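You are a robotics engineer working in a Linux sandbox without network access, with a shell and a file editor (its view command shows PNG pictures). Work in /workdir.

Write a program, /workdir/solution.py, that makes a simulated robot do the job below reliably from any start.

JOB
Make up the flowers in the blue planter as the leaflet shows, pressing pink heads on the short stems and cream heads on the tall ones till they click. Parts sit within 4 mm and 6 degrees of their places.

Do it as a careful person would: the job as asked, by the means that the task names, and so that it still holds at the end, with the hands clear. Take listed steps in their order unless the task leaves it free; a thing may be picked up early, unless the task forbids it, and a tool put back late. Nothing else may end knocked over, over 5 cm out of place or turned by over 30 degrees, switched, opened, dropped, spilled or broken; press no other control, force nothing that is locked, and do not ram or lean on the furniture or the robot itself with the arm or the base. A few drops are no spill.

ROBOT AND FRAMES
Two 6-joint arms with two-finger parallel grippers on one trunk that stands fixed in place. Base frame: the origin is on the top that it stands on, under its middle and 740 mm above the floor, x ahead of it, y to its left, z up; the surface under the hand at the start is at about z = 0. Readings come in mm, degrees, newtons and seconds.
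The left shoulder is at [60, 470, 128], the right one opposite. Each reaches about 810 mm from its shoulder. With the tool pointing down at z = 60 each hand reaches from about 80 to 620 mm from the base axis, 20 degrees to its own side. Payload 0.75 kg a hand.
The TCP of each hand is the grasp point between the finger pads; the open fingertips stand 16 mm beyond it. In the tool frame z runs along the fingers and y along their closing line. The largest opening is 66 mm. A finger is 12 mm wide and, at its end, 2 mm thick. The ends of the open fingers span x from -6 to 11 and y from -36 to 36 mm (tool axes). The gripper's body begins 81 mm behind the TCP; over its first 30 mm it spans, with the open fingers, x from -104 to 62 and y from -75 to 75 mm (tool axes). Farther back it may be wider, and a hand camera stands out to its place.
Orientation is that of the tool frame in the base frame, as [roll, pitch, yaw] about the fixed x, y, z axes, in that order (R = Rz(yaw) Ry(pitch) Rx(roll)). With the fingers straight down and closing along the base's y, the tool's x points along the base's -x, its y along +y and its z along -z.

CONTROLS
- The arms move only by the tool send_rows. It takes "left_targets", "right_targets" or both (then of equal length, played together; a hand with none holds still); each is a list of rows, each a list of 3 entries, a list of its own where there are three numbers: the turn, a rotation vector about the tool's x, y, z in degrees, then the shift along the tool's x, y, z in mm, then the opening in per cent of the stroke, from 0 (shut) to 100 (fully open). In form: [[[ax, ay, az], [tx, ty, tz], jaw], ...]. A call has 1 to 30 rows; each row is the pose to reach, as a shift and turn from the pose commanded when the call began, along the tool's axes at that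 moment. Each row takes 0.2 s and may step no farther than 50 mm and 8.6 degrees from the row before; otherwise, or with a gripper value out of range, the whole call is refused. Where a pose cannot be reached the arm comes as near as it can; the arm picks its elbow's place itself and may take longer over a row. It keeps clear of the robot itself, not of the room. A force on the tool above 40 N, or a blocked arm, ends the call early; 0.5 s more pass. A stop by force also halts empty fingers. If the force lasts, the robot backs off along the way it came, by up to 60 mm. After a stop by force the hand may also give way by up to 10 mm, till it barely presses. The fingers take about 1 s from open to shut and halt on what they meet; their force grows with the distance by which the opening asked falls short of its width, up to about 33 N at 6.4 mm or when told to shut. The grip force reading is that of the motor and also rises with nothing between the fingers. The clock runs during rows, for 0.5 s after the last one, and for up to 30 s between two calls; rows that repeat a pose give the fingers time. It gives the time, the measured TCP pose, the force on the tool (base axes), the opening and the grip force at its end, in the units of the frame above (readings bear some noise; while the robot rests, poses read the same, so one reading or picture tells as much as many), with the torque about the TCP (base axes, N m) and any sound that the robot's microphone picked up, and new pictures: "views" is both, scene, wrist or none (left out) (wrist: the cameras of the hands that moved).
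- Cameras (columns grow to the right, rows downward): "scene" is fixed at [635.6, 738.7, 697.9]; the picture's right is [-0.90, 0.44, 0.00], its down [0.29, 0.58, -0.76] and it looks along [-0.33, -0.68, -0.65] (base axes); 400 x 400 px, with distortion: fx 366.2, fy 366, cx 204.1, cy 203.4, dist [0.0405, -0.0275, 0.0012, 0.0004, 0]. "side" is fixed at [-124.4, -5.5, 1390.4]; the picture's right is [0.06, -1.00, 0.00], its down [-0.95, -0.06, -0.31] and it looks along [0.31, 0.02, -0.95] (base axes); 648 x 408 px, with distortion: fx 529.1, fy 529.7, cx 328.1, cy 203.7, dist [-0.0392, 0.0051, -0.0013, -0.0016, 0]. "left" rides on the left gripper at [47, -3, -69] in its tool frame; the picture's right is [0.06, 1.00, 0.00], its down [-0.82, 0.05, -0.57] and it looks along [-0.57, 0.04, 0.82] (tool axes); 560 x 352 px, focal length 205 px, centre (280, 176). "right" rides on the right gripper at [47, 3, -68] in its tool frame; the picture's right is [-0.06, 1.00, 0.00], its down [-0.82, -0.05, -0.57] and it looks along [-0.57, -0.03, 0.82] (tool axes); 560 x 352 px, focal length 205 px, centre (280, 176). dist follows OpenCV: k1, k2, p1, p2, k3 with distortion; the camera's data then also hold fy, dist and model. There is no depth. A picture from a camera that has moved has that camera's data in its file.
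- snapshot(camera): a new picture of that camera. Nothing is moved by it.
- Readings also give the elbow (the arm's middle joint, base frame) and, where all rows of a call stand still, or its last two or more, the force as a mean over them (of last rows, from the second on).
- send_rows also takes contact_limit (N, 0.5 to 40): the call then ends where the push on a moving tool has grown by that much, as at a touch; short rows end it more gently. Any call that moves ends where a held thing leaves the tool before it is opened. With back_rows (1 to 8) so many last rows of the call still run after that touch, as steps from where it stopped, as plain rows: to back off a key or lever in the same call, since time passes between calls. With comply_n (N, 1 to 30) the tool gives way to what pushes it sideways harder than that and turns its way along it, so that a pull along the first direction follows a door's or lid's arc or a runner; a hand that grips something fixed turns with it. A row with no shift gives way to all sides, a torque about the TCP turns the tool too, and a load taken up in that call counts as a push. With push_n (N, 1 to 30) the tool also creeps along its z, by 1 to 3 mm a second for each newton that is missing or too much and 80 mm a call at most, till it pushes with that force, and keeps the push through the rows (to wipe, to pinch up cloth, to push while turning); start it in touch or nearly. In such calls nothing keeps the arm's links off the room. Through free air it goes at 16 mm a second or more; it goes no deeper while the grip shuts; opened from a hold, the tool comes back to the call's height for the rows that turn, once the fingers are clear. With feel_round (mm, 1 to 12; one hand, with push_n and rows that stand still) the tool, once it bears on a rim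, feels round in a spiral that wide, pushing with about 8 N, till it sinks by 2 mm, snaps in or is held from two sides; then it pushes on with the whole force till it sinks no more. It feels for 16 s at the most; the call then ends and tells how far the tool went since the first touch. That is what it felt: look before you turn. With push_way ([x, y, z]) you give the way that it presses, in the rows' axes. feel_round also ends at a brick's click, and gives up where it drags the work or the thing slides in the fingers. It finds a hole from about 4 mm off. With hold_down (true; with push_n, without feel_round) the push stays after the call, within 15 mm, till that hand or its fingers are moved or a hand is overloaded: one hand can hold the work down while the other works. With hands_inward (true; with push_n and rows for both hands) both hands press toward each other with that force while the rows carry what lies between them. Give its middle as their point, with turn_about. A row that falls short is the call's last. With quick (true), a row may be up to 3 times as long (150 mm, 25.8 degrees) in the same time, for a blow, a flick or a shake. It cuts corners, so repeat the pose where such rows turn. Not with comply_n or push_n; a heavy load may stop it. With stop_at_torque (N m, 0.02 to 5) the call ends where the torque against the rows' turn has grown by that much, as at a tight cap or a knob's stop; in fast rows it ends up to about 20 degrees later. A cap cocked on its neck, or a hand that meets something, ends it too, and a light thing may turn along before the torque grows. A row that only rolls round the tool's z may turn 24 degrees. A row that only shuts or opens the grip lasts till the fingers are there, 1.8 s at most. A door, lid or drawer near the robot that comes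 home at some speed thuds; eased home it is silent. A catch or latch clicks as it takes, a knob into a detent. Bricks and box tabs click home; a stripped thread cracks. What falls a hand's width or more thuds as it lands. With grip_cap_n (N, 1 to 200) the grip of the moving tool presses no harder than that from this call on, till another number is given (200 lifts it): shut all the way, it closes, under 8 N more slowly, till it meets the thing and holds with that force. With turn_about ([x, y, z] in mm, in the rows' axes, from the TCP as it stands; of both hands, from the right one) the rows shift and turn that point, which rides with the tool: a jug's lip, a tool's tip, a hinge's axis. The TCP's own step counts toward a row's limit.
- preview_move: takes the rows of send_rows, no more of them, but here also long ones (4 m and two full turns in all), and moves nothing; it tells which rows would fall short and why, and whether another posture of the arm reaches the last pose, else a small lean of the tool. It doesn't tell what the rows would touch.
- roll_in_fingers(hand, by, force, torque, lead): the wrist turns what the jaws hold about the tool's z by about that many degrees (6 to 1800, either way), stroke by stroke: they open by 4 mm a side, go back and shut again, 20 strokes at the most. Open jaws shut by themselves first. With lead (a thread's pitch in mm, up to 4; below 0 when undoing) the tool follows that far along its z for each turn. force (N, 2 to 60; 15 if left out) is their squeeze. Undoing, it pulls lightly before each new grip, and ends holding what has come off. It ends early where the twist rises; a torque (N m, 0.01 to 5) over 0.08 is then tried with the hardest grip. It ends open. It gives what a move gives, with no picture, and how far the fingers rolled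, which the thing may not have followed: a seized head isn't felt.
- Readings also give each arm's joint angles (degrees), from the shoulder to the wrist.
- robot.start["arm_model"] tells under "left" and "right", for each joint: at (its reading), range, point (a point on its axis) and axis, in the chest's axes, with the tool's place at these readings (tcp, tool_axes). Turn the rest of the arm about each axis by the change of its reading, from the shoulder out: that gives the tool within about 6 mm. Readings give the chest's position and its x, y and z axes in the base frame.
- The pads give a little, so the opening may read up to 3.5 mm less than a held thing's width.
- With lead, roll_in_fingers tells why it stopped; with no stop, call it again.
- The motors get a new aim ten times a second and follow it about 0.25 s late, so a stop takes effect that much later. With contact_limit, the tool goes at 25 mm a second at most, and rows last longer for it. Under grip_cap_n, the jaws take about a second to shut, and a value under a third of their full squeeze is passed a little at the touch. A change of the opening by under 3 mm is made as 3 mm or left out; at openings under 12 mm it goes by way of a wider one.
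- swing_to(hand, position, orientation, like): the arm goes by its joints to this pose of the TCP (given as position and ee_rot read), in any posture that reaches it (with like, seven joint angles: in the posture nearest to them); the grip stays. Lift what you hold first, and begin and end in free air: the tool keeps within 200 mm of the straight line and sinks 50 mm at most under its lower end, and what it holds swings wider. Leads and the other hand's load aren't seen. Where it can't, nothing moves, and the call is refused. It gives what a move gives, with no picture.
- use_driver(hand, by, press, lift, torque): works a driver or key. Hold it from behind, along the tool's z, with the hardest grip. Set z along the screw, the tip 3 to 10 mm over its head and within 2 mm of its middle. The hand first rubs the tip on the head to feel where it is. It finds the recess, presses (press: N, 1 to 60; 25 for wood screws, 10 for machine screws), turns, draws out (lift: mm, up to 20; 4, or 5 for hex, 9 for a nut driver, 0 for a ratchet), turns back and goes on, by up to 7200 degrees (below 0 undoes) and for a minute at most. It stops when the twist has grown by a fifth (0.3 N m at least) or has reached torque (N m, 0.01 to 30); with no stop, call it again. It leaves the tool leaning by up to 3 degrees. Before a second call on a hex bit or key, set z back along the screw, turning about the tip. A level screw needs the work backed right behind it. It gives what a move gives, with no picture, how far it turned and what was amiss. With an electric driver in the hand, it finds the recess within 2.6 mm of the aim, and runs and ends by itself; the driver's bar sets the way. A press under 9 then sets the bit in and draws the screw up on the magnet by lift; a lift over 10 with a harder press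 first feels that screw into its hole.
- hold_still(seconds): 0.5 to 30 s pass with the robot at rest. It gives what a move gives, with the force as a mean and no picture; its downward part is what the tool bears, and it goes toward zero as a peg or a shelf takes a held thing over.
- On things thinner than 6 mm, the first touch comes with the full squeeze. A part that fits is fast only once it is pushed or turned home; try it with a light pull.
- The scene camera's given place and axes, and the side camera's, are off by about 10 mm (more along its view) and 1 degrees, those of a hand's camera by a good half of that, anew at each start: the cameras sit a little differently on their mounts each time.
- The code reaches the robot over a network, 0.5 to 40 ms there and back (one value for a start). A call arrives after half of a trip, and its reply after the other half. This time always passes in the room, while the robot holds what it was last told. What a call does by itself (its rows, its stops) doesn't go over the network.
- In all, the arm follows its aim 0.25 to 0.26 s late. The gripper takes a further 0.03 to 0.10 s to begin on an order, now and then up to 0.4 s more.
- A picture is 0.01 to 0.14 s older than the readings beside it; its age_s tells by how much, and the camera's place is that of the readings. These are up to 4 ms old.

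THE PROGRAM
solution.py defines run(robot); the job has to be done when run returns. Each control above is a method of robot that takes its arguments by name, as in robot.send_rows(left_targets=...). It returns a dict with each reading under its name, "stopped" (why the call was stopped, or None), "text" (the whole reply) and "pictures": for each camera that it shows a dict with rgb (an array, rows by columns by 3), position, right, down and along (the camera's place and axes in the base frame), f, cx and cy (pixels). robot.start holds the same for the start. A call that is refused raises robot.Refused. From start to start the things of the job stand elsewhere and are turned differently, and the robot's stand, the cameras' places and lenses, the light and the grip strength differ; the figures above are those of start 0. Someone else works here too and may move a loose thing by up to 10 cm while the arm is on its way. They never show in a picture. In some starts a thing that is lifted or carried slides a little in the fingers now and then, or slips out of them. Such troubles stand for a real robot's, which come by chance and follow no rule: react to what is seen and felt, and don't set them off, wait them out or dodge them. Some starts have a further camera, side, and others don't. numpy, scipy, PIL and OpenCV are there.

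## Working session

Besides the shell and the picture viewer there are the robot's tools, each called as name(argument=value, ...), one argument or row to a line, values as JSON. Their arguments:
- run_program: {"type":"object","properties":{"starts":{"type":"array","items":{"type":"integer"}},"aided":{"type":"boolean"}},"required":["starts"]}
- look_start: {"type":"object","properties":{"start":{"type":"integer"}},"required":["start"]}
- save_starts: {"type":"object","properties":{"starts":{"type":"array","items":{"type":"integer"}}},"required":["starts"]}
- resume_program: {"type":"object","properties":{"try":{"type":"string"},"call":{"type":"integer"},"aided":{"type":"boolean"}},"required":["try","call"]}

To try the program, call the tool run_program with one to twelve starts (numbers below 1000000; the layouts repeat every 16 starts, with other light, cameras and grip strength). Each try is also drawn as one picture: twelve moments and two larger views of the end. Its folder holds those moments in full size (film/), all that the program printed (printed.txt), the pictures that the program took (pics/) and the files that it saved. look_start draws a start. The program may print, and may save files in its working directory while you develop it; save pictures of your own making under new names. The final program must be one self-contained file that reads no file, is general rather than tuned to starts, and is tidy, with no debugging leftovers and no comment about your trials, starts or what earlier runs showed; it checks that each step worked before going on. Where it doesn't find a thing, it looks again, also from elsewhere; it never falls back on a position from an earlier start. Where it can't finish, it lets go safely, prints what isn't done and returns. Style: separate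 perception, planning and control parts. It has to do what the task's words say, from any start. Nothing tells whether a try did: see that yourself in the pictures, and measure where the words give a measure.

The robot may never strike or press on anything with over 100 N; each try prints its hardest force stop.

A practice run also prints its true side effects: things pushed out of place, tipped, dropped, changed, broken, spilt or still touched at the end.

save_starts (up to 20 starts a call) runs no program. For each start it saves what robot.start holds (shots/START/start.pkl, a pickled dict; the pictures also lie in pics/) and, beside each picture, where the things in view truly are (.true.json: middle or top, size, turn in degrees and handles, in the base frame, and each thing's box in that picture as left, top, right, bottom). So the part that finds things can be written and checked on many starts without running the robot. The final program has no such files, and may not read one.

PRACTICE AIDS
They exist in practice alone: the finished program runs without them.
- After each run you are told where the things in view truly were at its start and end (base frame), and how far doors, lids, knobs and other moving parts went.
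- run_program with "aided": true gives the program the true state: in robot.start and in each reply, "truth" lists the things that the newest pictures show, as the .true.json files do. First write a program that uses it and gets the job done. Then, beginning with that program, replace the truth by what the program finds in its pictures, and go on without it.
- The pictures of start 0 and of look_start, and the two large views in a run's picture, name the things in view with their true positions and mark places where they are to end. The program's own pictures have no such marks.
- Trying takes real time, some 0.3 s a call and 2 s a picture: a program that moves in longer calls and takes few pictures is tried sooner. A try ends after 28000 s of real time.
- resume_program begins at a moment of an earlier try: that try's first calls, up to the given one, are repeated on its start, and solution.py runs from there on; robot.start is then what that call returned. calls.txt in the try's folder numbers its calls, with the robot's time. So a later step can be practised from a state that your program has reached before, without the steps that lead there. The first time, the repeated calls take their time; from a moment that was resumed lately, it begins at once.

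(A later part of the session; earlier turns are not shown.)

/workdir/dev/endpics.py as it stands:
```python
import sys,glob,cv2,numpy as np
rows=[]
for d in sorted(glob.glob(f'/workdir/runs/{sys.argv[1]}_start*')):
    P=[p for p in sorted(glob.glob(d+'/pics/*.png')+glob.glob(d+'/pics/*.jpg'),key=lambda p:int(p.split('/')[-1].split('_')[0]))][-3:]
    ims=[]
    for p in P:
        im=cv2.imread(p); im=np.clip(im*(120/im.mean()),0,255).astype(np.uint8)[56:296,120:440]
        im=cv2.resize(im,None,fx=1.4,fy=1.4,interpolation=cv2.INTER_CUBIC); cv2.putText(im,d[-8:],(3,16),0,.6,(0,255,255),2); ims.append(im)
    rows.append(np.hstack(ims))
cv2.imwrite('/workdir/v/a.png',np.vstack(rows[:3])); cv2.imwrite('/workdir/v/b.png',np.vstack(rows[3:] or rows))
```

View /workdir/v/a.png

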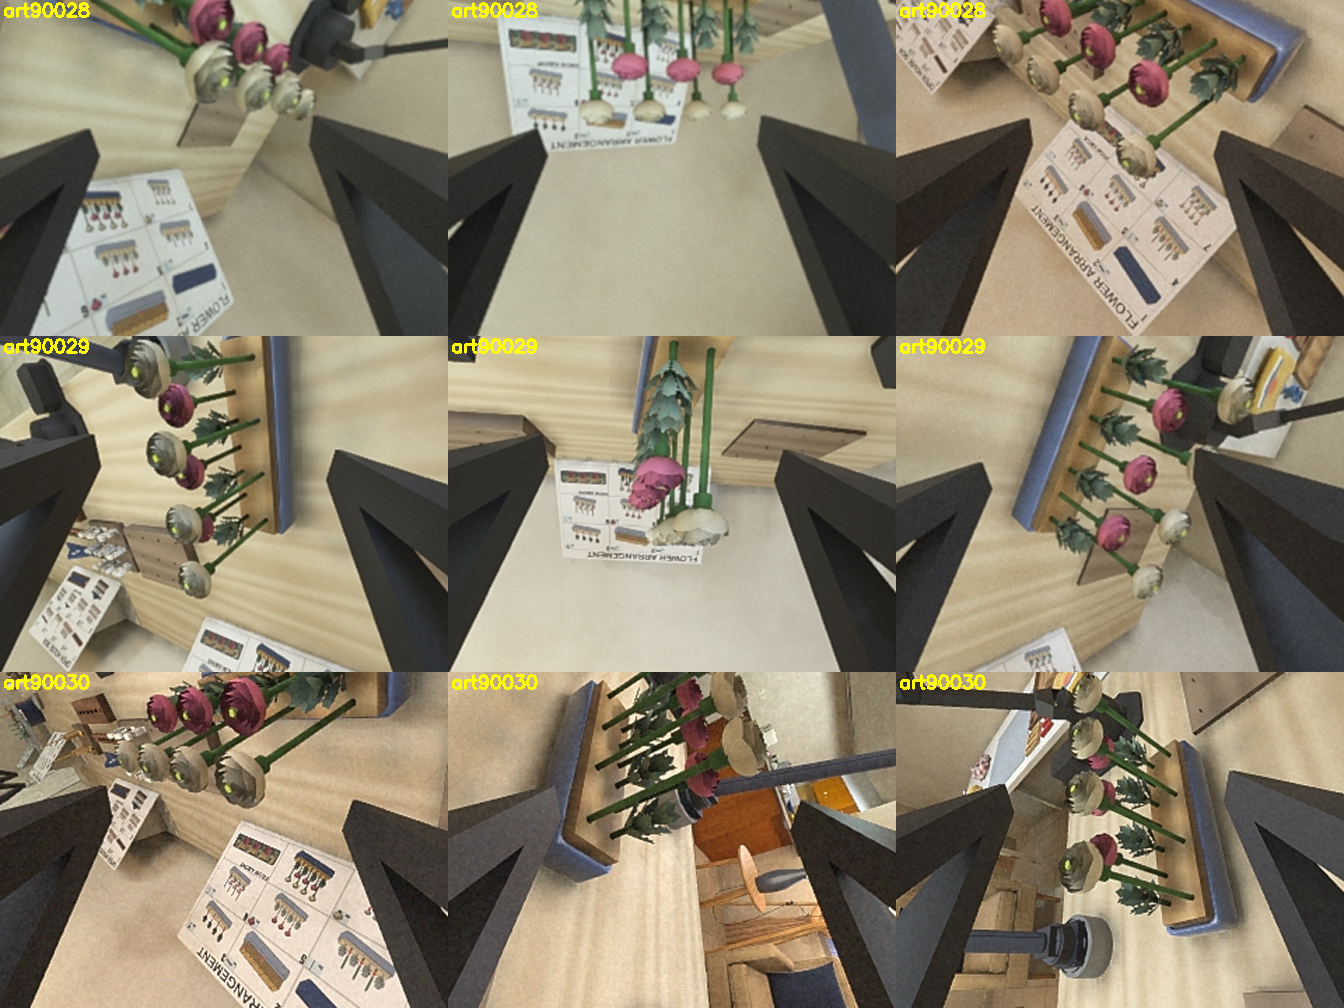

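View /workdir/v/b.png

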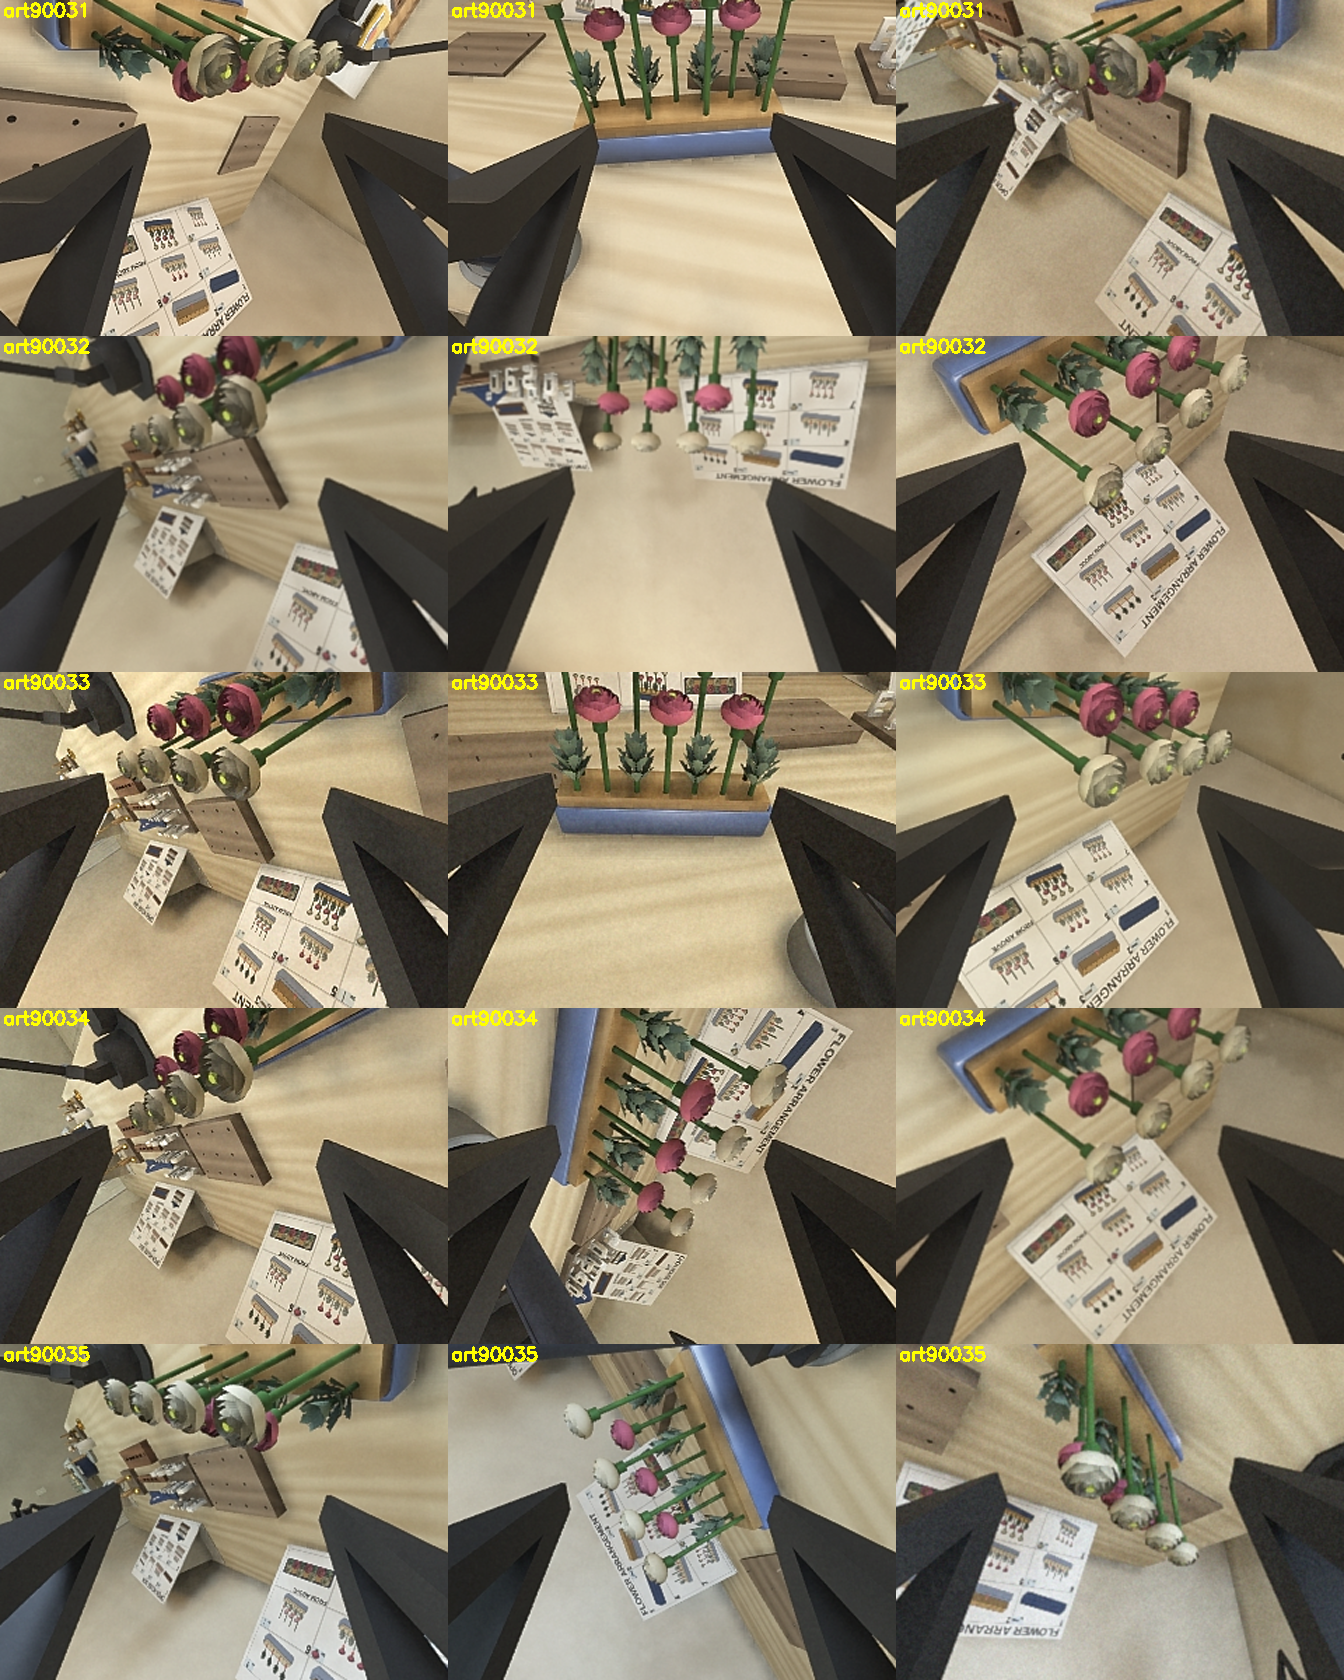

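run_program(
  starts=[90036,90037,90038,90039,90040,90041,90042,90043],
)

```text
start 90036: the program ran to its end; ended at 1694 s after 1052 calls; force stops 0; side effects: none; picture: runs/058_start90036/film.png
truly, at the start (base frame, mm): blue stoneware planter middle [285.0, 270.0, 22.0], turned -90.0 degrees; drilled oak block middle [506.0, 255.0, 25.0], turned -99.0 degrees; leaf sprig middle [385.0, 179.0, 26.0], turned 56.0 degrees; leaf sprig middle [558.0, -7.0, 26.0], turned -91.0 degrees; leaf sprig middle [567.0, -106.0, 26.0], turned -25.0 degrees; leaf sprig middle [168.0, -145.0, 26.0], turned -164.0 degrees; short flower stem middle [405.0, 46.0, 73.0], turned -90.0 degrees; short flower stem middle [405.0, -20.0, 73.0], turned -90.0 degrees; short flower stem middle [405.0, -86.0, 73.0], turned -90.0 degrees; tall flower stem middle [463.0, 76.0, 97.0], turned -90.0 degrees; tall flower stem middle [463.0, 10.0, 97.0], turned -90.0 degrees; tall flower stem middle [463.0, -56.0, 97.0], turned -90.0 degrees; tall flower stem middle [463.0, -121.0, 97.0], turned -90.0 degrees; pink flower head middle [474.0, 531.0, 30.0], turned -10.0 degrees; pink flower head middle [405.0, 511.0, 30.0], turned -59.0 degrees; pink flower head middle [539.0, 604.0, 20.0], turned 24.0 degrees
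truly, at the end (base frame, mm): blue stoneware planter middle [286.0, 273.0, 22.0], turned -90.0 degrees; drilled oak block middle [285.0, 274.0, 33.0], turned -90.0 degrees; leaf sprig middle [269.0, 309.0, 69.0], turned 152.0 degrees; leaf sprig middle [268.0, 169.0, 69.0], turned 141.0 degrees; leaf sprig middle [269.0, 239.0, 69.0], turned 168.0 degrees; leaf sprig middle [270.0, 379.0, 69.0], turned -25.0 degrees; short flower stem middle [268.0, 345.0, 75.0], turned -76.0 degrees; short flower stem middle [269.0, 274.0, 75.0], turned -111.0 degrees; short flower stem middle [269.0, 204.0, 75.0], turned -75.0 degrees; tall flower stem middle [302.0, 379.0, 99.0], turned -57.0 degrees; tall flower stem middle [301.0, 309.0, 99.0], turned -87.0 degrees; tall flower stem middle [300.0, 240.0, 99.0], turned -64.0 degrees; tall flower stem middle [300.0, 170.0, 99.0], turned -66.0 degrees; pink flower head middle [267.0, 346.0, 154.0], turned -10.0 degrees; pink flower head middle [269.0, 204.0, 153.0], turned -30.0 degrees; pink flower head middle [269.0, 274.0, 153.0], turned -37.0 degrees
sprig: the sprig has slipped in the fingers
sprig: the sprig is not where it was
cream head: the left arm was held up on a straight move
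The arrangement is made up.

start 90037: the program ran to its end; ended at 1677 s after 1036 calls; force stops 0; side effects: none; picture: runs/058_start90037/film.png
truly, at the start (base frame, mm): blue stoneware planter middle [185.0, 256.0, 22.0], turned 7.0 degrees; drilled oak block middle [462.0, 142.0, 25.0], turned 117.0 degrees; leaf sprig middle [275.0, 102.0, 26.0], turned 119.0 degrees; leaf sprig middle [598.0, -139.0, 26.0], turned -63.0 degrees; leaf sprig middle [168.0, -146.0, 26.0], turned 46.0 degrees; leaf sprig middle [320.0, -168.0, 55.0], turned -63.0 degrees; short flower stem middle [405.0, -54.0, 73.0], turned -90.0 degrees; short flower stem middle [405.0, -120.0, 73.0], turned -90.0 degrees; short flower stem middle [405.0, -186.0, 73.0], turned -90.0 degrees; tall flower stem middle [463.0, -24.0, 97.0], turned -90.0 degrees; tall flower stem middle [463.0, -90.0, 97.0], turned -90.0 degrees; tall flower stem middle [463.0, -156.0, 97.0], turned -90.0 degrees; tall flower stem middle [463.0, -221.0, 97.0], turned -90.0 degrees; pink flower head middle [195.0, 391.0, 20.0], turned 174.0 degrees; pink flower head middle [450.0, 416.0, 30.0], turned -82.0 degrees; pink flower head middle [398.0, 618.0, 20.0], turned 7.0 degrees
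truly, at the end (base frame, mm): blue stoneware planter middle [185.0, 256.0, 22.0], turned 7.0 degrees; drilled oak block middle [186.0, 257.0, 33.0], turned -173.0 degrees; leaf sprig middle [288.0, 285.0, 69.0], turned 155.0 degrees; leaf sprig middle [149.0, 268.0, 69.0], turned -169.0 degrees; leaf sprig middle [219.0, 277.0, 69.0], turned -158.0 degrees; leaf sprig middle [79.0, 259.0, 69.0], turned -128.0 degrees; short flower stem middle [254.0, 281.0, 75.0], turned -98.0 degrees; short flower stem middle [184.0, 272.0, 75.0], turned -81.0 degrees; short flower stem middle [114.0, 264.0, 75.0], turned -11.0 degrees; tall flower stem middle [292.0, 253.0, 99.0], turned -70.0 degrees; tall flower stem middle [223.0, 245.0, 99.0], turned -103.0 degrees; tall flower stem middle [83.0, 229.0, 99.0], turned 12.0 degrees; tall flower stem middle [153.0, 237.0, 99.0], turned -27.0 degrees; pink flower head middle [114.0, 264.0, 153.0], turned -117.0 degrees; pink flower head middle [184.0, 272.0, 153.0], turned -75.0 degrees; pink flower head middle [254.0, 281.0, 154.0], turned -107.0 degrees
pink head: the pink head lies otherwise than it seemed
pink head: the fingers did not get round the pink head
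The arrangement is made up.

start 90038: the program ran to its end; ended at 1815 s after 1081 calls; force stops 0; side effects: none; picture: runs/058_start90038/film.png
truly, at the start (base frame, mm): blue stoneware planter middle [190.0, 47.0, 22.0], turned 83.0 degrees; drilled oak block middle [312.0, 97.0, 25.0], turned 99.0 degrees; leaf sprig middle [460.0, 79.0, 15.0], turned 83.0 degrees; leaf sprig middle [267.0, -294.0, 15.0], turned 63.0 degrees; leaf sprig middle [463.0, -121.0, 26.0], turned -176.0 degrees; leaf sprig middle [592.0, -241.0, 26.0], turned 20.0 degrees; short flower stem middle [355.0, -104.0, 73.0], turned -90.0 degrees; short flower stem middle [355.0, -170.0, 73.0], turned -90.0 degrees; short flower stem middle [355.0, -236.0, 73.0], turned -90.0 degrees; tall flower stem middle [413.0, -73.0, 97.0], turned -90.0 degrees; tall flower stem middle [413.0, -139.0, 97.0], turned -90.0 degrees; tall flower stem middle [413.0, -205.0, 97.0], turned -90.0 degrees; tall flower stem middle [413.0, -271.0, 97.0], turned -90.0 degrees; pink flower head middle [559.0, 439.0, 20.0], turned -136.0 degrees; pink flower head middle [167.0, 258.0, 20.0], turned -161.0 degrees; pink flower head middle [342.0, 429.0, 30.0], turned 82.0 degrees
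truly, at the end (base frame, mm): blue stoneware planter middle [189.0, 48.0, 22.0], turned 83.0 degrees; drilled oak block middle [189.0, 49.0, 33.0], turned 83.0 degrees; leaf sprig middle [201.0, 12.0, 69.0], turned -52.0 degrees; leaf sprig middle [218.0, 151.0, 69.0], turned -141.0 degrees; leaf sprig middle [209.0, 81.0, 69.0], turned -149.0 degrees; leaf sprig middle [192.0, -58.0, 69.0], turned 98.0 degrees; short flower stem middle [214.0, 116.0, 75.0], turned -58.0 degrees; short flower stem middle [206.0, 47.0, 75.0], turned -36.0 degrees; short flower stem middle [196.0, -22.0, 75.0], turned -22.0 degrees; tall flower stem middle [188.0, 156.0, 99.0], turned -118.0 degrees; tall flower stem middle [178.0, 85.0, 99.0], turned -58.0 degrees; tall flower stem middle [169.0, 16.0, 99.0], turned -61.0 degrees; tall flower stem middle [160.0, -54.0, 99.0], turned -24.0 degrees; pink flower head middle [206.0, 47.0, 153.0], turned -157.0 degrees; pink flower head middle [194.0, -20.0, 153.0], turned 133.0 degrees; pink flower head middle [215.0, 116.0, 153.0], turned 15.0 degrees
cream head: the cream head is not where it was
The arrangement is made up.

start 90039: the program ran to its end; ended at 1922 s after 1196 calls; force stops 0; side effects: none; picture: runs/058_start90039/film.png
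truly, at the start (base frame, mm): blue stoneware planter middle [331.0, 88.0, 22.0], turned -84.0 degrees; drilled oak block middle [479.0, 60.0, 25.0], turned -97.0 degrees; leaf sprig middle [149.0, -64.0, 26.0], turned -142.0 degrees; leaf sprig middle [518.0, -167.0, 26.0], turned 19.0 degrees; leaf sprig middle [202.0, -318.0, 26.0], turned -136.0 degrees; leaf sprig middle [260.0, -143.0, 26.0], turned -34.0 degrees; short flower stem middle [405.0, -154.0, 73.0], turned -90.0 degrees; short flower stem middle [405.0, -220.0, 73.0], turned -90.0 degrees; short flower stem middle [405.0, -286.0, 73.0], turned -90.0 degrees; tall flower stem middle [463.0, -123.0, 97.0], turned -90.0 degrees; tall flower stem middle [463.0, -189.0, 97.0], turned -90.0 degrees; tall flower stem middle [463.0, -255.0, 97.0], turned -90.0 degrees; tall flower stem middle [463.0, -321.0, 97.0], turned -90.0 degrees; pink flower head middle [240.0, 361.0, 20.0], turned 81.0 degrees; pink flower head middle [324.0, 351.0, 30.0], turned -162.0 degrees; pink flower head middle [363.0, 520.0, 20.0], turned 164.0 degrees
truly, at the end (base frame, mm): blue stoneware planter middle [331.0, 88.0, 22.0], turned -85.0 degrees; drilled oak block middle [331.0, 89.0, 33.0], turned -84.0 degrees; leaf sprig middle [319.0, 52.0, 69.0], turned 29.0 degrees; leaf sprig middle [325.0, -18.0, 69.0], turned 110.0 degrees; leaf sprig middle [305.0, 192.0, 69.0], turned 157.0 degrees; leaf sprig middle [312.0, 122.0, 69.0], turned 111.0 degrees; short flower stem middle [323.0, 19.0, 75.0], turned -70.0 degrees; short flower stem middle [316.0, 87.0, 75.0], turned -66.0 degrees; short flower stem middle [309.0, 157.0, 75.0], turned -40.0 degrees; tall flower stem middle [335.0, 196.0, 99.0], turned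 -39.0 degrees; tall flower stem middle [357.0, -13.0, 99.0], turned -84.0 degrees; tall flower stem middle [350.0, 57.0, 99.0], turned -66.0 degrees; tall flower stem middle [344.0, 125.0, 99.0], turned -81.0 degrees; pink flower head middle [309.0, 157.0, 153.0], turned 47.0 degrees; pink flower head middle [316.0, 87.0, 153.0], turned 87.0 degrees; pink flower head middle [324.0, 21.0, 153.0], turned 96.0 degrees
pink head: the pink head is not where it was
pink head: the pink head missed its stem
pink head: the pink head missed its stem
cream head: the cream head has slipped in the fingers
The arrangement is made up.

start 90040: the program ran to its end; ended at 1565 s after 1014 calls; force stops 0; side effects: none; picture: runs/058_start90040/film.png
truly, at the start (base frame, mm): blue stoneware planter middle [125.0, 56.0, 22.0], turned 84.0 degrees; drilled oak block middle [385.0, 20.0, 25.0], turned -90.0 degrees; leaf sprig middle [508.0, -329.0, 26.0], turned -179.0 degrees; leaf sprig middle [273.0, 3.0, 26.0], turned -143.0 degrees; leaf sprig middle [101.0, -265.0, 26.0], turned -24.0 degrees; leaf sprig middle [472.0, -139.0, 26.0], turned 175.0 degrees; short flower stem middle [355.0, -204.0, 73.0], turned -90.0 degrees; short flower stem middle [355.0, -270.0, 73.0], turned -90.0 degrees; short flower stem middle [355.0, -336.0, 73.0], turned -90.0 degrees; tall flower stem middle [413.0, -173.0, 97.0], turned -90.0 degrees; tall flower stem middle [413.0, -239.0, 97.0], turned -90.0 degrees; tall flower stem middle [413.0, -305.0, 97.0], turned -90.0 degrees; tall flower stem middle [413.0, -371.0, 97.0], turned -90.0 degrees; pink flower head middle [283.0, 109.0, 20.0], turned -7.0 degrees; pink flower head middle [217.0, 373.0, 20.0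], turned 19.0 degrees; pink flower head middle [345.0, 277.0, 30.0], turned -33.0 degrees
truly, at the end (base frame, mm): blue stoneware planter middle [125.0, 57.0, 22.0], turned 84.0 degrees; drilled oak block middle [125.0, 56.0, 33.0], turned -97.0 degrees; leaf sprig middle [105.0, 23.0, 69.0], turned -127.0 degrees; leaf sprig middle [121.0, 162.0, 69.0], turned -21.0 degrees; leaf sprig middle [113.0, 92.0, 69.0], turned 168.0 degrees; leaf sprig middle [97.0, -47.0, 69.0], turned -159.0 degrees; short flower stem middle [101.0, -12.0, 75.0], turned -8.0 degrees; short flower stem middle [109.0, 58.0, 75.0], turned 6.0 degrees; short flower stem middle [116.0, 128.0, 75.0], turned -51.0 degrees; tall flower stem middle [128.0, -51.0, 99.0], turned -48.0 degrees; tall flower stem middle [137.0, 20.0, 99.0], turned -21.0 degrees; tall flower stem middle [143.0, 88.0, 99.0], turned -39.0 degrees; tall flower stem middle [152.0, 158.0, 99.0], turned 1.0 degrees; pink flower head middle [109.0, 58.0, 153.0], turned -27.0 degrees; pink flower head middle [114.0, 129.0, 153.0], turned 95.0 degrees; pink flower head middle [101.0, -12.0, 153.0], turned -84.0 degrees
sprig: the sprig has slipped in the fingers
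The arrangement is made up.

start 90041: the program ran to its end; ended at 1648 s after 1100 calls; force stops 0; side effects: none; picture: runs/058_start90041/film.png
truly, at the start (base frame, mm): blue stoneware planter middle [334.0, 116.0, 22.0], turned -91.0 degrees; drilled oak block middle [435.0, 120.0, 25.0], turned -90.0 degrees; leaf sprig middle [142.0, -148.0, 26.0], turned 35.0 degrees; leaf sprig middle [600.0, -238.0, 26.0], turned -21.0 degrees; leaf sprig middle [514.0, -14.0, 25.0], turned -143.0 degrees; leaf sprig middle [221.0, -257.0, 26.0], turned 104.0 degrees; short flower stem middle [405.0, -104.0, 73.0], turned -90.0 degrees; short flower stem middle [405.0, -170.0, 73.0], turned -90.0 degrees; short flower stem middle [405.0, -236.0, 73.0], turned -90.0 degrees; tall flower stem middle [463.0, -74.0, 97.0], turned -90.0 degrees; tall flower stem middle [463.0, -140.0, 97.0], turned -90.0 degrees; tall flower stem middle [463.0, -206.0, 97.0], turned -90.0 degrees; tall flower stem middle [463.0, -271.0, 97.0], turned -90.0 degrees; pink flower head middle [244.0, 194.0, 20.0], turned 75.0 degrees; pink flower head middle [393.0, 388.0, 30.0], turned 76.0 degrees; pink flower head middle [422.0, 486.0, 30.0], turned -3.0 degrees
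truly, at the end (base frame, mm): blue stoneware planter middle [335.0, 114.0, 22.0], turned -91.0 degrees; drilled oak block middle [334.0, 116.0, 33.0], turned -91.0 degrees; leaf sprig middle [319.0, 151.0, 69.0], turned 160.0 degrees; leaf sprig middle [316.0, 11.0, 69.0], turned 68.0 degrees; leaf sprig middle [320.0, 221.0, 69.0], turned 61.0 degrees; leaf sprig middle [317.0, 81.0, 69.0], turned 147.0 degrees; short flower stem middle [319.0, 185.0, 75.0], turned -89.0 degrees; short flower stem middle [317.0, 45.0, 75.0], turned -65.0 degrees; short flower stem middle [318.0, 116.0, 75.0], turned -32.0 degrees; tall flower stem middle [352.0, 220.0, 99.0], turned -68.0 degrees; tall flower stem middle [348.0, 10.0, 99.0], turned -76.0 degrees; tall flower stem middle [348.0, 81.0, 99.0], turned -68.0 degrees; tall flower stem middle [351.0, 150.0, 99.0], turned -104.0 degrees; pink flower head middle [319.0, 185.0, 153.0], turned 73.0 degrees; pink flower head middle [318.0, 116.0, 153.0], turned -30.0 degrees; pink flower head middle [317.0, 45.0, 153.0], turned -63.0 degrees
pink head: the pink head missed its stem
pink head: the pink head missed its stem
The arrangement is made up.

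start 90042: the program ran to its end; ended at 1636 s after 1036 calls; force stops 0; side effects: none; picture: runs/058_start90042/film.png
truly, at the start (base frame, mm): blue stoneware planter middle [143.0, 5.0, 22.0], turned 79.0 degrees; drilled oak block middle [382.0, 10.0, 25.0], turned 139.0 degrees; leaf sprig middle [514.0, -350.0, 26.0], turned -7.0 degrees; leaf sprig middle [479.0, -239.0, 25.0], turned 178.0 degrees; leaf sprig middle [173.0, -264.0, 26.0], turned 153.0 degrees; leaf sprig middle [288.0, -379.0, 55.0], turned -18.0 degrees; short flower stem middle [355.0, -204.0, 73.0], turned -90.0 degrees; short flower stem middle [355.0, -270.0, 73.0], turned -90.0 degrees; short flower stem middle [355.0, -336.0, 73.0], turned -90.0 degrees; tall flower stem middle [413.0, -173.0, 97.0], turned -90.0 degrees; tall flower stem middle [413.0, -239.0, 97.0], turned -90.0 degrees; tall flower stem middle [413.0, -305.0, 97.0], turned -90.0 degrees; tall flower stem middle [413.0, -371.0, 97.0], turned -90.0 degrees; pink flower head middle [94.0, 194.0, 20.0], turned -26.0 degrees; pink flower head middle [86.0, 294.0, 20.0], turned 144.0 degrees; pink flower head middle [516.0, 395.0, 20.0], turned 65.0 degrees
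truly, at the end (base frame, mm): blue stoneware planter middle [144.0, 5.0, 22.0], turned 79.0 degrees; drilled oak block middle [144.0, 4.0, 33.0], turned 79.0 degrees; leaf sprig middle [167.0, 35.0, 69.0], turned -137.0 degrees; leaf sprig middle [181.0, 104.0, 69.0], turned -86.0 degrees; leaf sprig middle [139.0, -102.0, 69.0], turned 97.0 degrees; leaf sprig middle [153.0, -34.0, 69.0], turned 121.0 degrees; short flower stem middle [174.0, 69.0, 75.0], turned -31.0 degrees; short flower stem middle [161.0, 0.0, 75.0], turned -26.0 degrees; short flower stem middle [147.0, -68.0, 75.0], turned -9.0 degrees; tall flower stem middle [149.0, 110.0, 99.0], turned -56.0 degrees; tall flower stem middle [137.0, 43.0, 99.0], turned -55.0 degrees; tall flower stem middle [121.0, -26.0, 99.0], turned -2.0 degrees; tall flower stem middle [109.0, -95.0, 99.0], turned -26.0 degrees; pink flower head middle [174.0, 69.0, 153.0], turned 2.0 degrees; pink flower head middle [147.0, -68.0, 153.0], turned -92.0 degrees; pink flower head middle [161.0, 0.0, 153.0], turned -5.0 degrees
pink head: the pink head is not where it was
pink head: the pink head lies otherwise than it seemed
The arrangement is made up.

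start 90043: the program ran to its end; ended at 1851 s after 1206 calls; force stops 0; side effects: none; picture: runs/058_start90043/film.png
truly, at the start (base frame, mm): blue stoneware planter middle [165.0, 59.0, 22.0], turned 84.0 degrees; drilled oak block middle [423.0, -33.0, 25.0], turned -89.0 degrees; leaf sprig middle [288.0, -106.0, 26.0], turned 155.0 degrees; leaf sprig middle [530.0, 2.0, 26.0], turned 154.0 degrees; leaf sprig middle [165.0, -336.0, 26.0], turned 11.0 degrees; leaf sprig middle [525.0, -311.0, 26.0], turned -172.0 degrees; short flower stem middle [405.0, -254.0, 73.0], turned -90.0 degrees; short flower stem middle [405.0, -320.0, 73.0], turned -90.0 degrees; short flower stem middle [405.0, -386.0, 73.0], turned -90.0 degrees; tall flower stem middle [463.0, -224.0, 97.0], turned -90.0 degrees; tall flower stem middle [463.0, -290.0, 97.0], turned -90.0 degrees; tall flower stem middle [463.0, -356.0, 97.0], turned -90.0 degrees; tall flower stem middle [463.0, -421.0, 97.0], turned -90.0 degrees; pink flower head middle [531.0, 231.0, 20.0], turned -113.0 degrees; pink flower head middle [534.0, 134.0, 20.0], turned 67.0 degrees; pink flower head middle [234.0, 394.0, 20.0], turned -92.0 degrees
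truly, at the end (base frame, mm): blue stoneware planter middle [165.0, 59.0, 22.0], turned 84.0 degrees; drilled oak block middle [166.0, 61.0, 33.0], turned 84.0 degrees; leaf sprig middle [178.0, 24.0, 69.0], turned 39.0 degrees; leaf sprig middle [185.0, 93.0, 69.0], turned 90.0 degrees; leaf sprig middle [171.0, -46.0, 69.0], turned -168.0 degrees; leaf sprig middle [192.0, 163.0, 69.0], turned -141.0 degrees; short flower stem middle [189.0, 128.0, 75.0], turned -23.0 degrees; short flower stem middle [182.0, 58.0, 75.0], turned -22.0 degrees; short flower stem middle [175.0, -11.0, 75.0], turned 3.0 degrees; tall flower stem middle [159.0, 168.0, 99.0], turned -84.0 degrees; tall flower stem middle [153.0, 96.0, 99.0], turned -21.0 degrees; tall flower stem middle [147.0, 29.0, 99.0], turned -20.0 degrees; tall flower stem middle [141.0, -41.0, 99.0], turned -21.0 degrees; pink flower head middle [182.0, 58.0, 153.0], turned -118.0 degrees; pink flower head middle [189.0, 128.0, 153.0], turned 1.0 degrees; pink flower head middle [175.0, -11.0, 153.0], turned -68.0 degrees
pink head: the pink head missed its stem
pink head: the pink head missed its stem
pink head: the pink head missed its stem
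pink head: the pink head missed its stem
The arrangement is made up.
```

```bash
cd /workdir/dev && python endpics.py 058 && cmp ../solution.py ../bak/cand_v6.py && cmp ../solution.py ../runs/058_start90043/solution.py && echo identical; cd ..; grep -nE "open\(|pickle|log\(|show\(|# dev|truth|imwrite|import os|/workdir" solution.py | head; grep -nE "^(import|from) " solution.py; grep -n "print(" solution.py; cat runs/05[78]_start*/printed.txt | sed 's/^[a-z ]*: //; s/pink head\|cream head/head/; s/tall stem\|short stem/stem/' | sort | uniq -c | sort -rn
```

```text
identical
651:        red, green, blue = cv2.split(np.log(smooth / view.model.table_colour.astype(np.float32) + 0.06))
734:        drop = amount[:, :-6] * norm(np.log((rgb[:, :-6] + 20) / (rgb[:, 6:] + 20))) / 0.4
8:import collections
9:import contextlib
10:import functools
11:import itertools
13:import cv2
14:import numpy as np
15:from scipy import ndimage
16:from scipy.sparse import coo_matrix
17:from scipy.sparse.csgraph import connected_components, dijkstra
18:from scipy.spatial import cKDTree
19:from scipy.spatial.distance import cdist
20:from scipy.spatial.transform import Rotation
1384:        self.clutter, self.unknown = Footprint(self.covered, CLUTTER_HEIGHT), Footprint(~known, SAFE_HEIGHT)
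2933:                print(f'{kind}: {fault}')
2981:            print(f'{step[0]}: it is no longer to be seen in its place')
2993:        print('Not done: ' + ', '.join(faults) if faults else 'The arrangement is made up.')
3004:            print(f'Giving up: {fault}')
     16 The arrangement is made up.
     15 the head missed its stem
      6 the head lies otherwise than it seemed
      6 the head is not where it was
      6 the head has slipped in the fingers
      2 the stem has slipped in the fingers
      2 the stem did not go into its hole
      2 the sprig is not where it was
      2 the sprig has slipped in the fingers
      1 the sprig is not to be seen in the fingers
      1 the left arm was held up on a straight move
      1 the fingers did not get round the head
```

View /workdir/v/a.png

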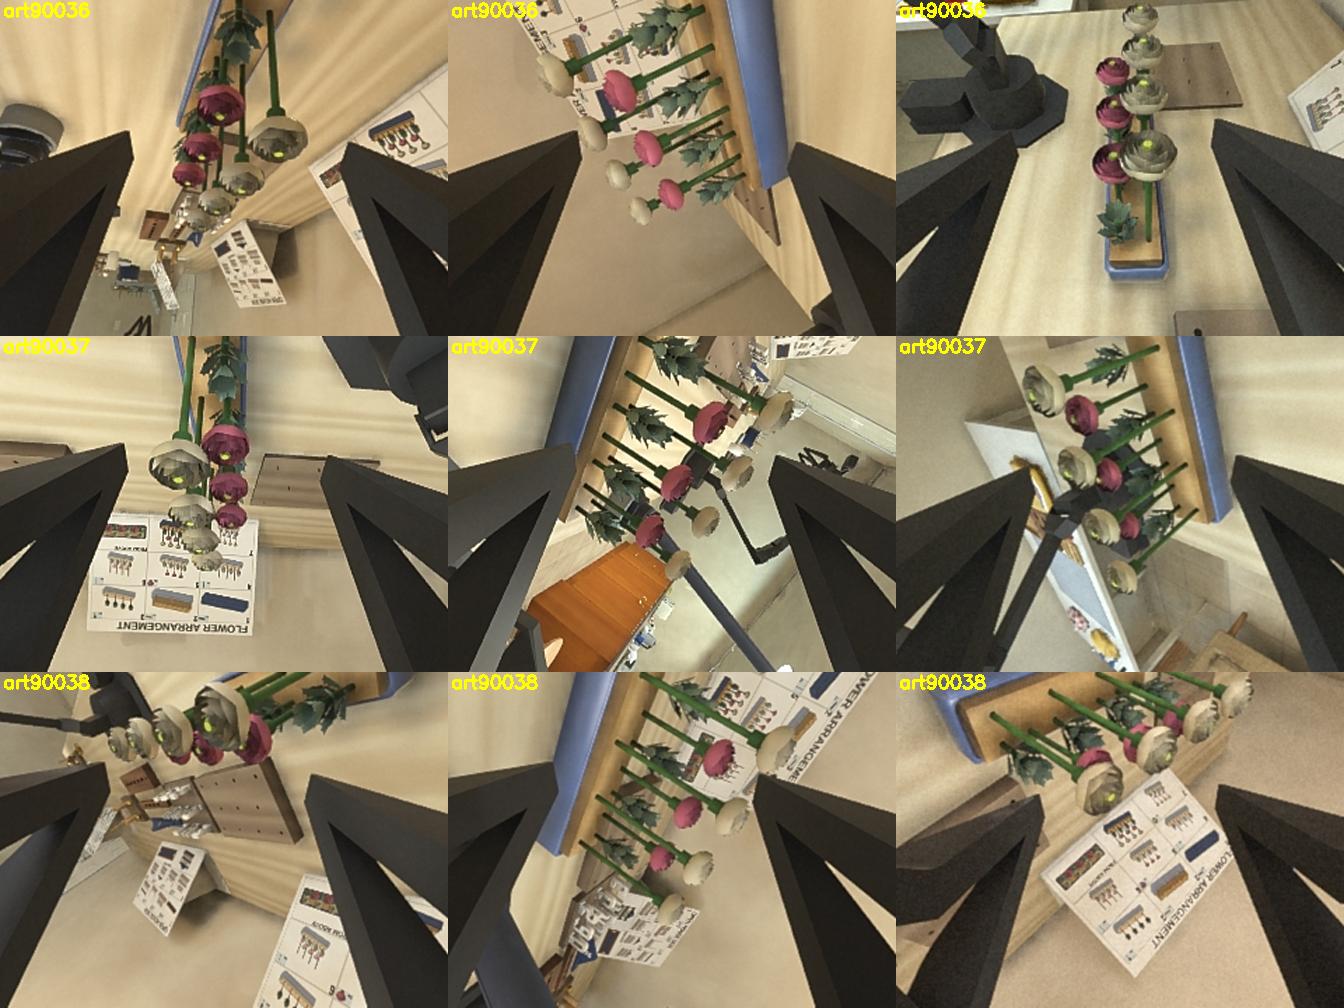

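View /workdir/v/b.png

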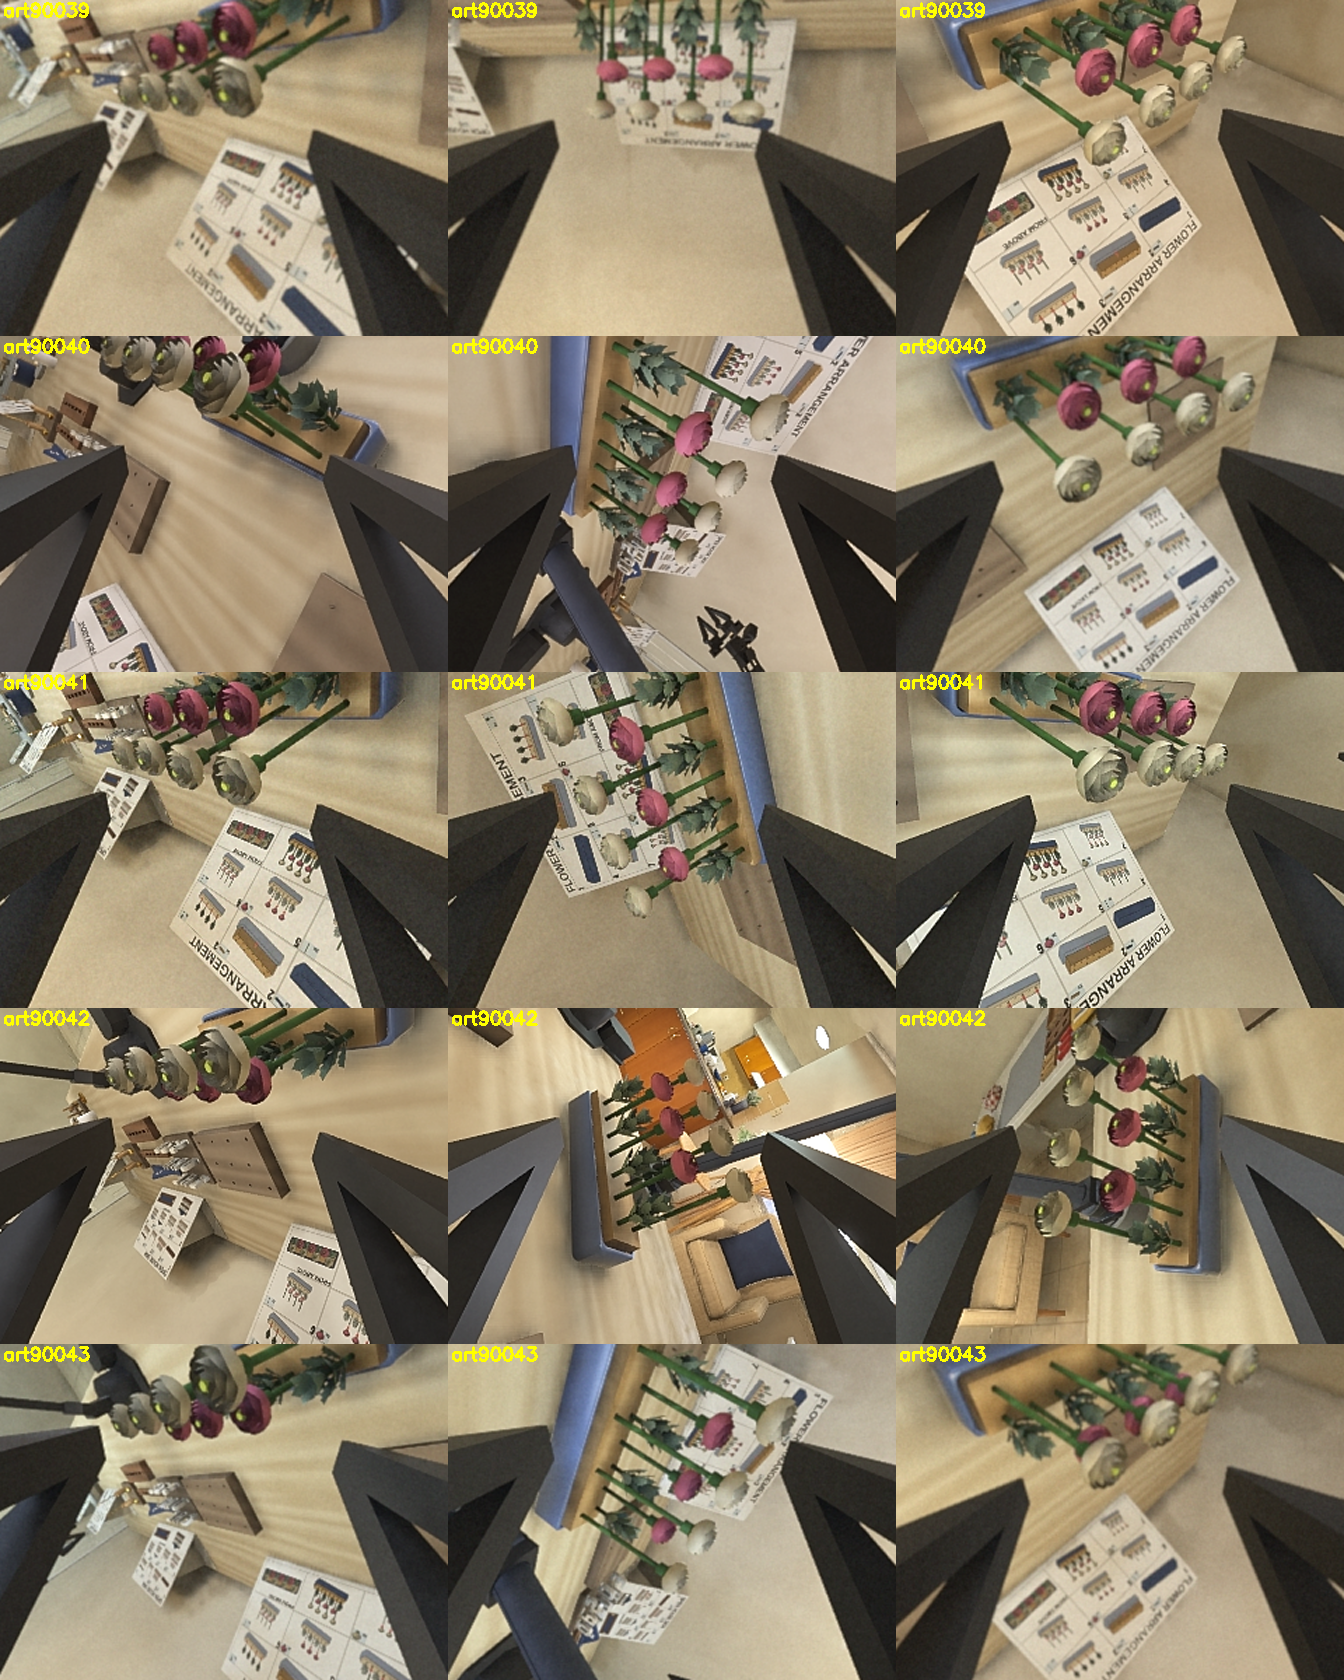

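```bash
cd /workdir && cmp solution.py bak/cand_v6.py && echo "identical to the tested version" && python -c "import ast;ast.parse(open('solution.py').read());print('parses')" && wc -l solution.py && grep -nE "open\(|pickle|truth|np\.load|imread|imwrite" solution.py | head
```

```text
identical to the tested version
parses
3011 solution.py
```

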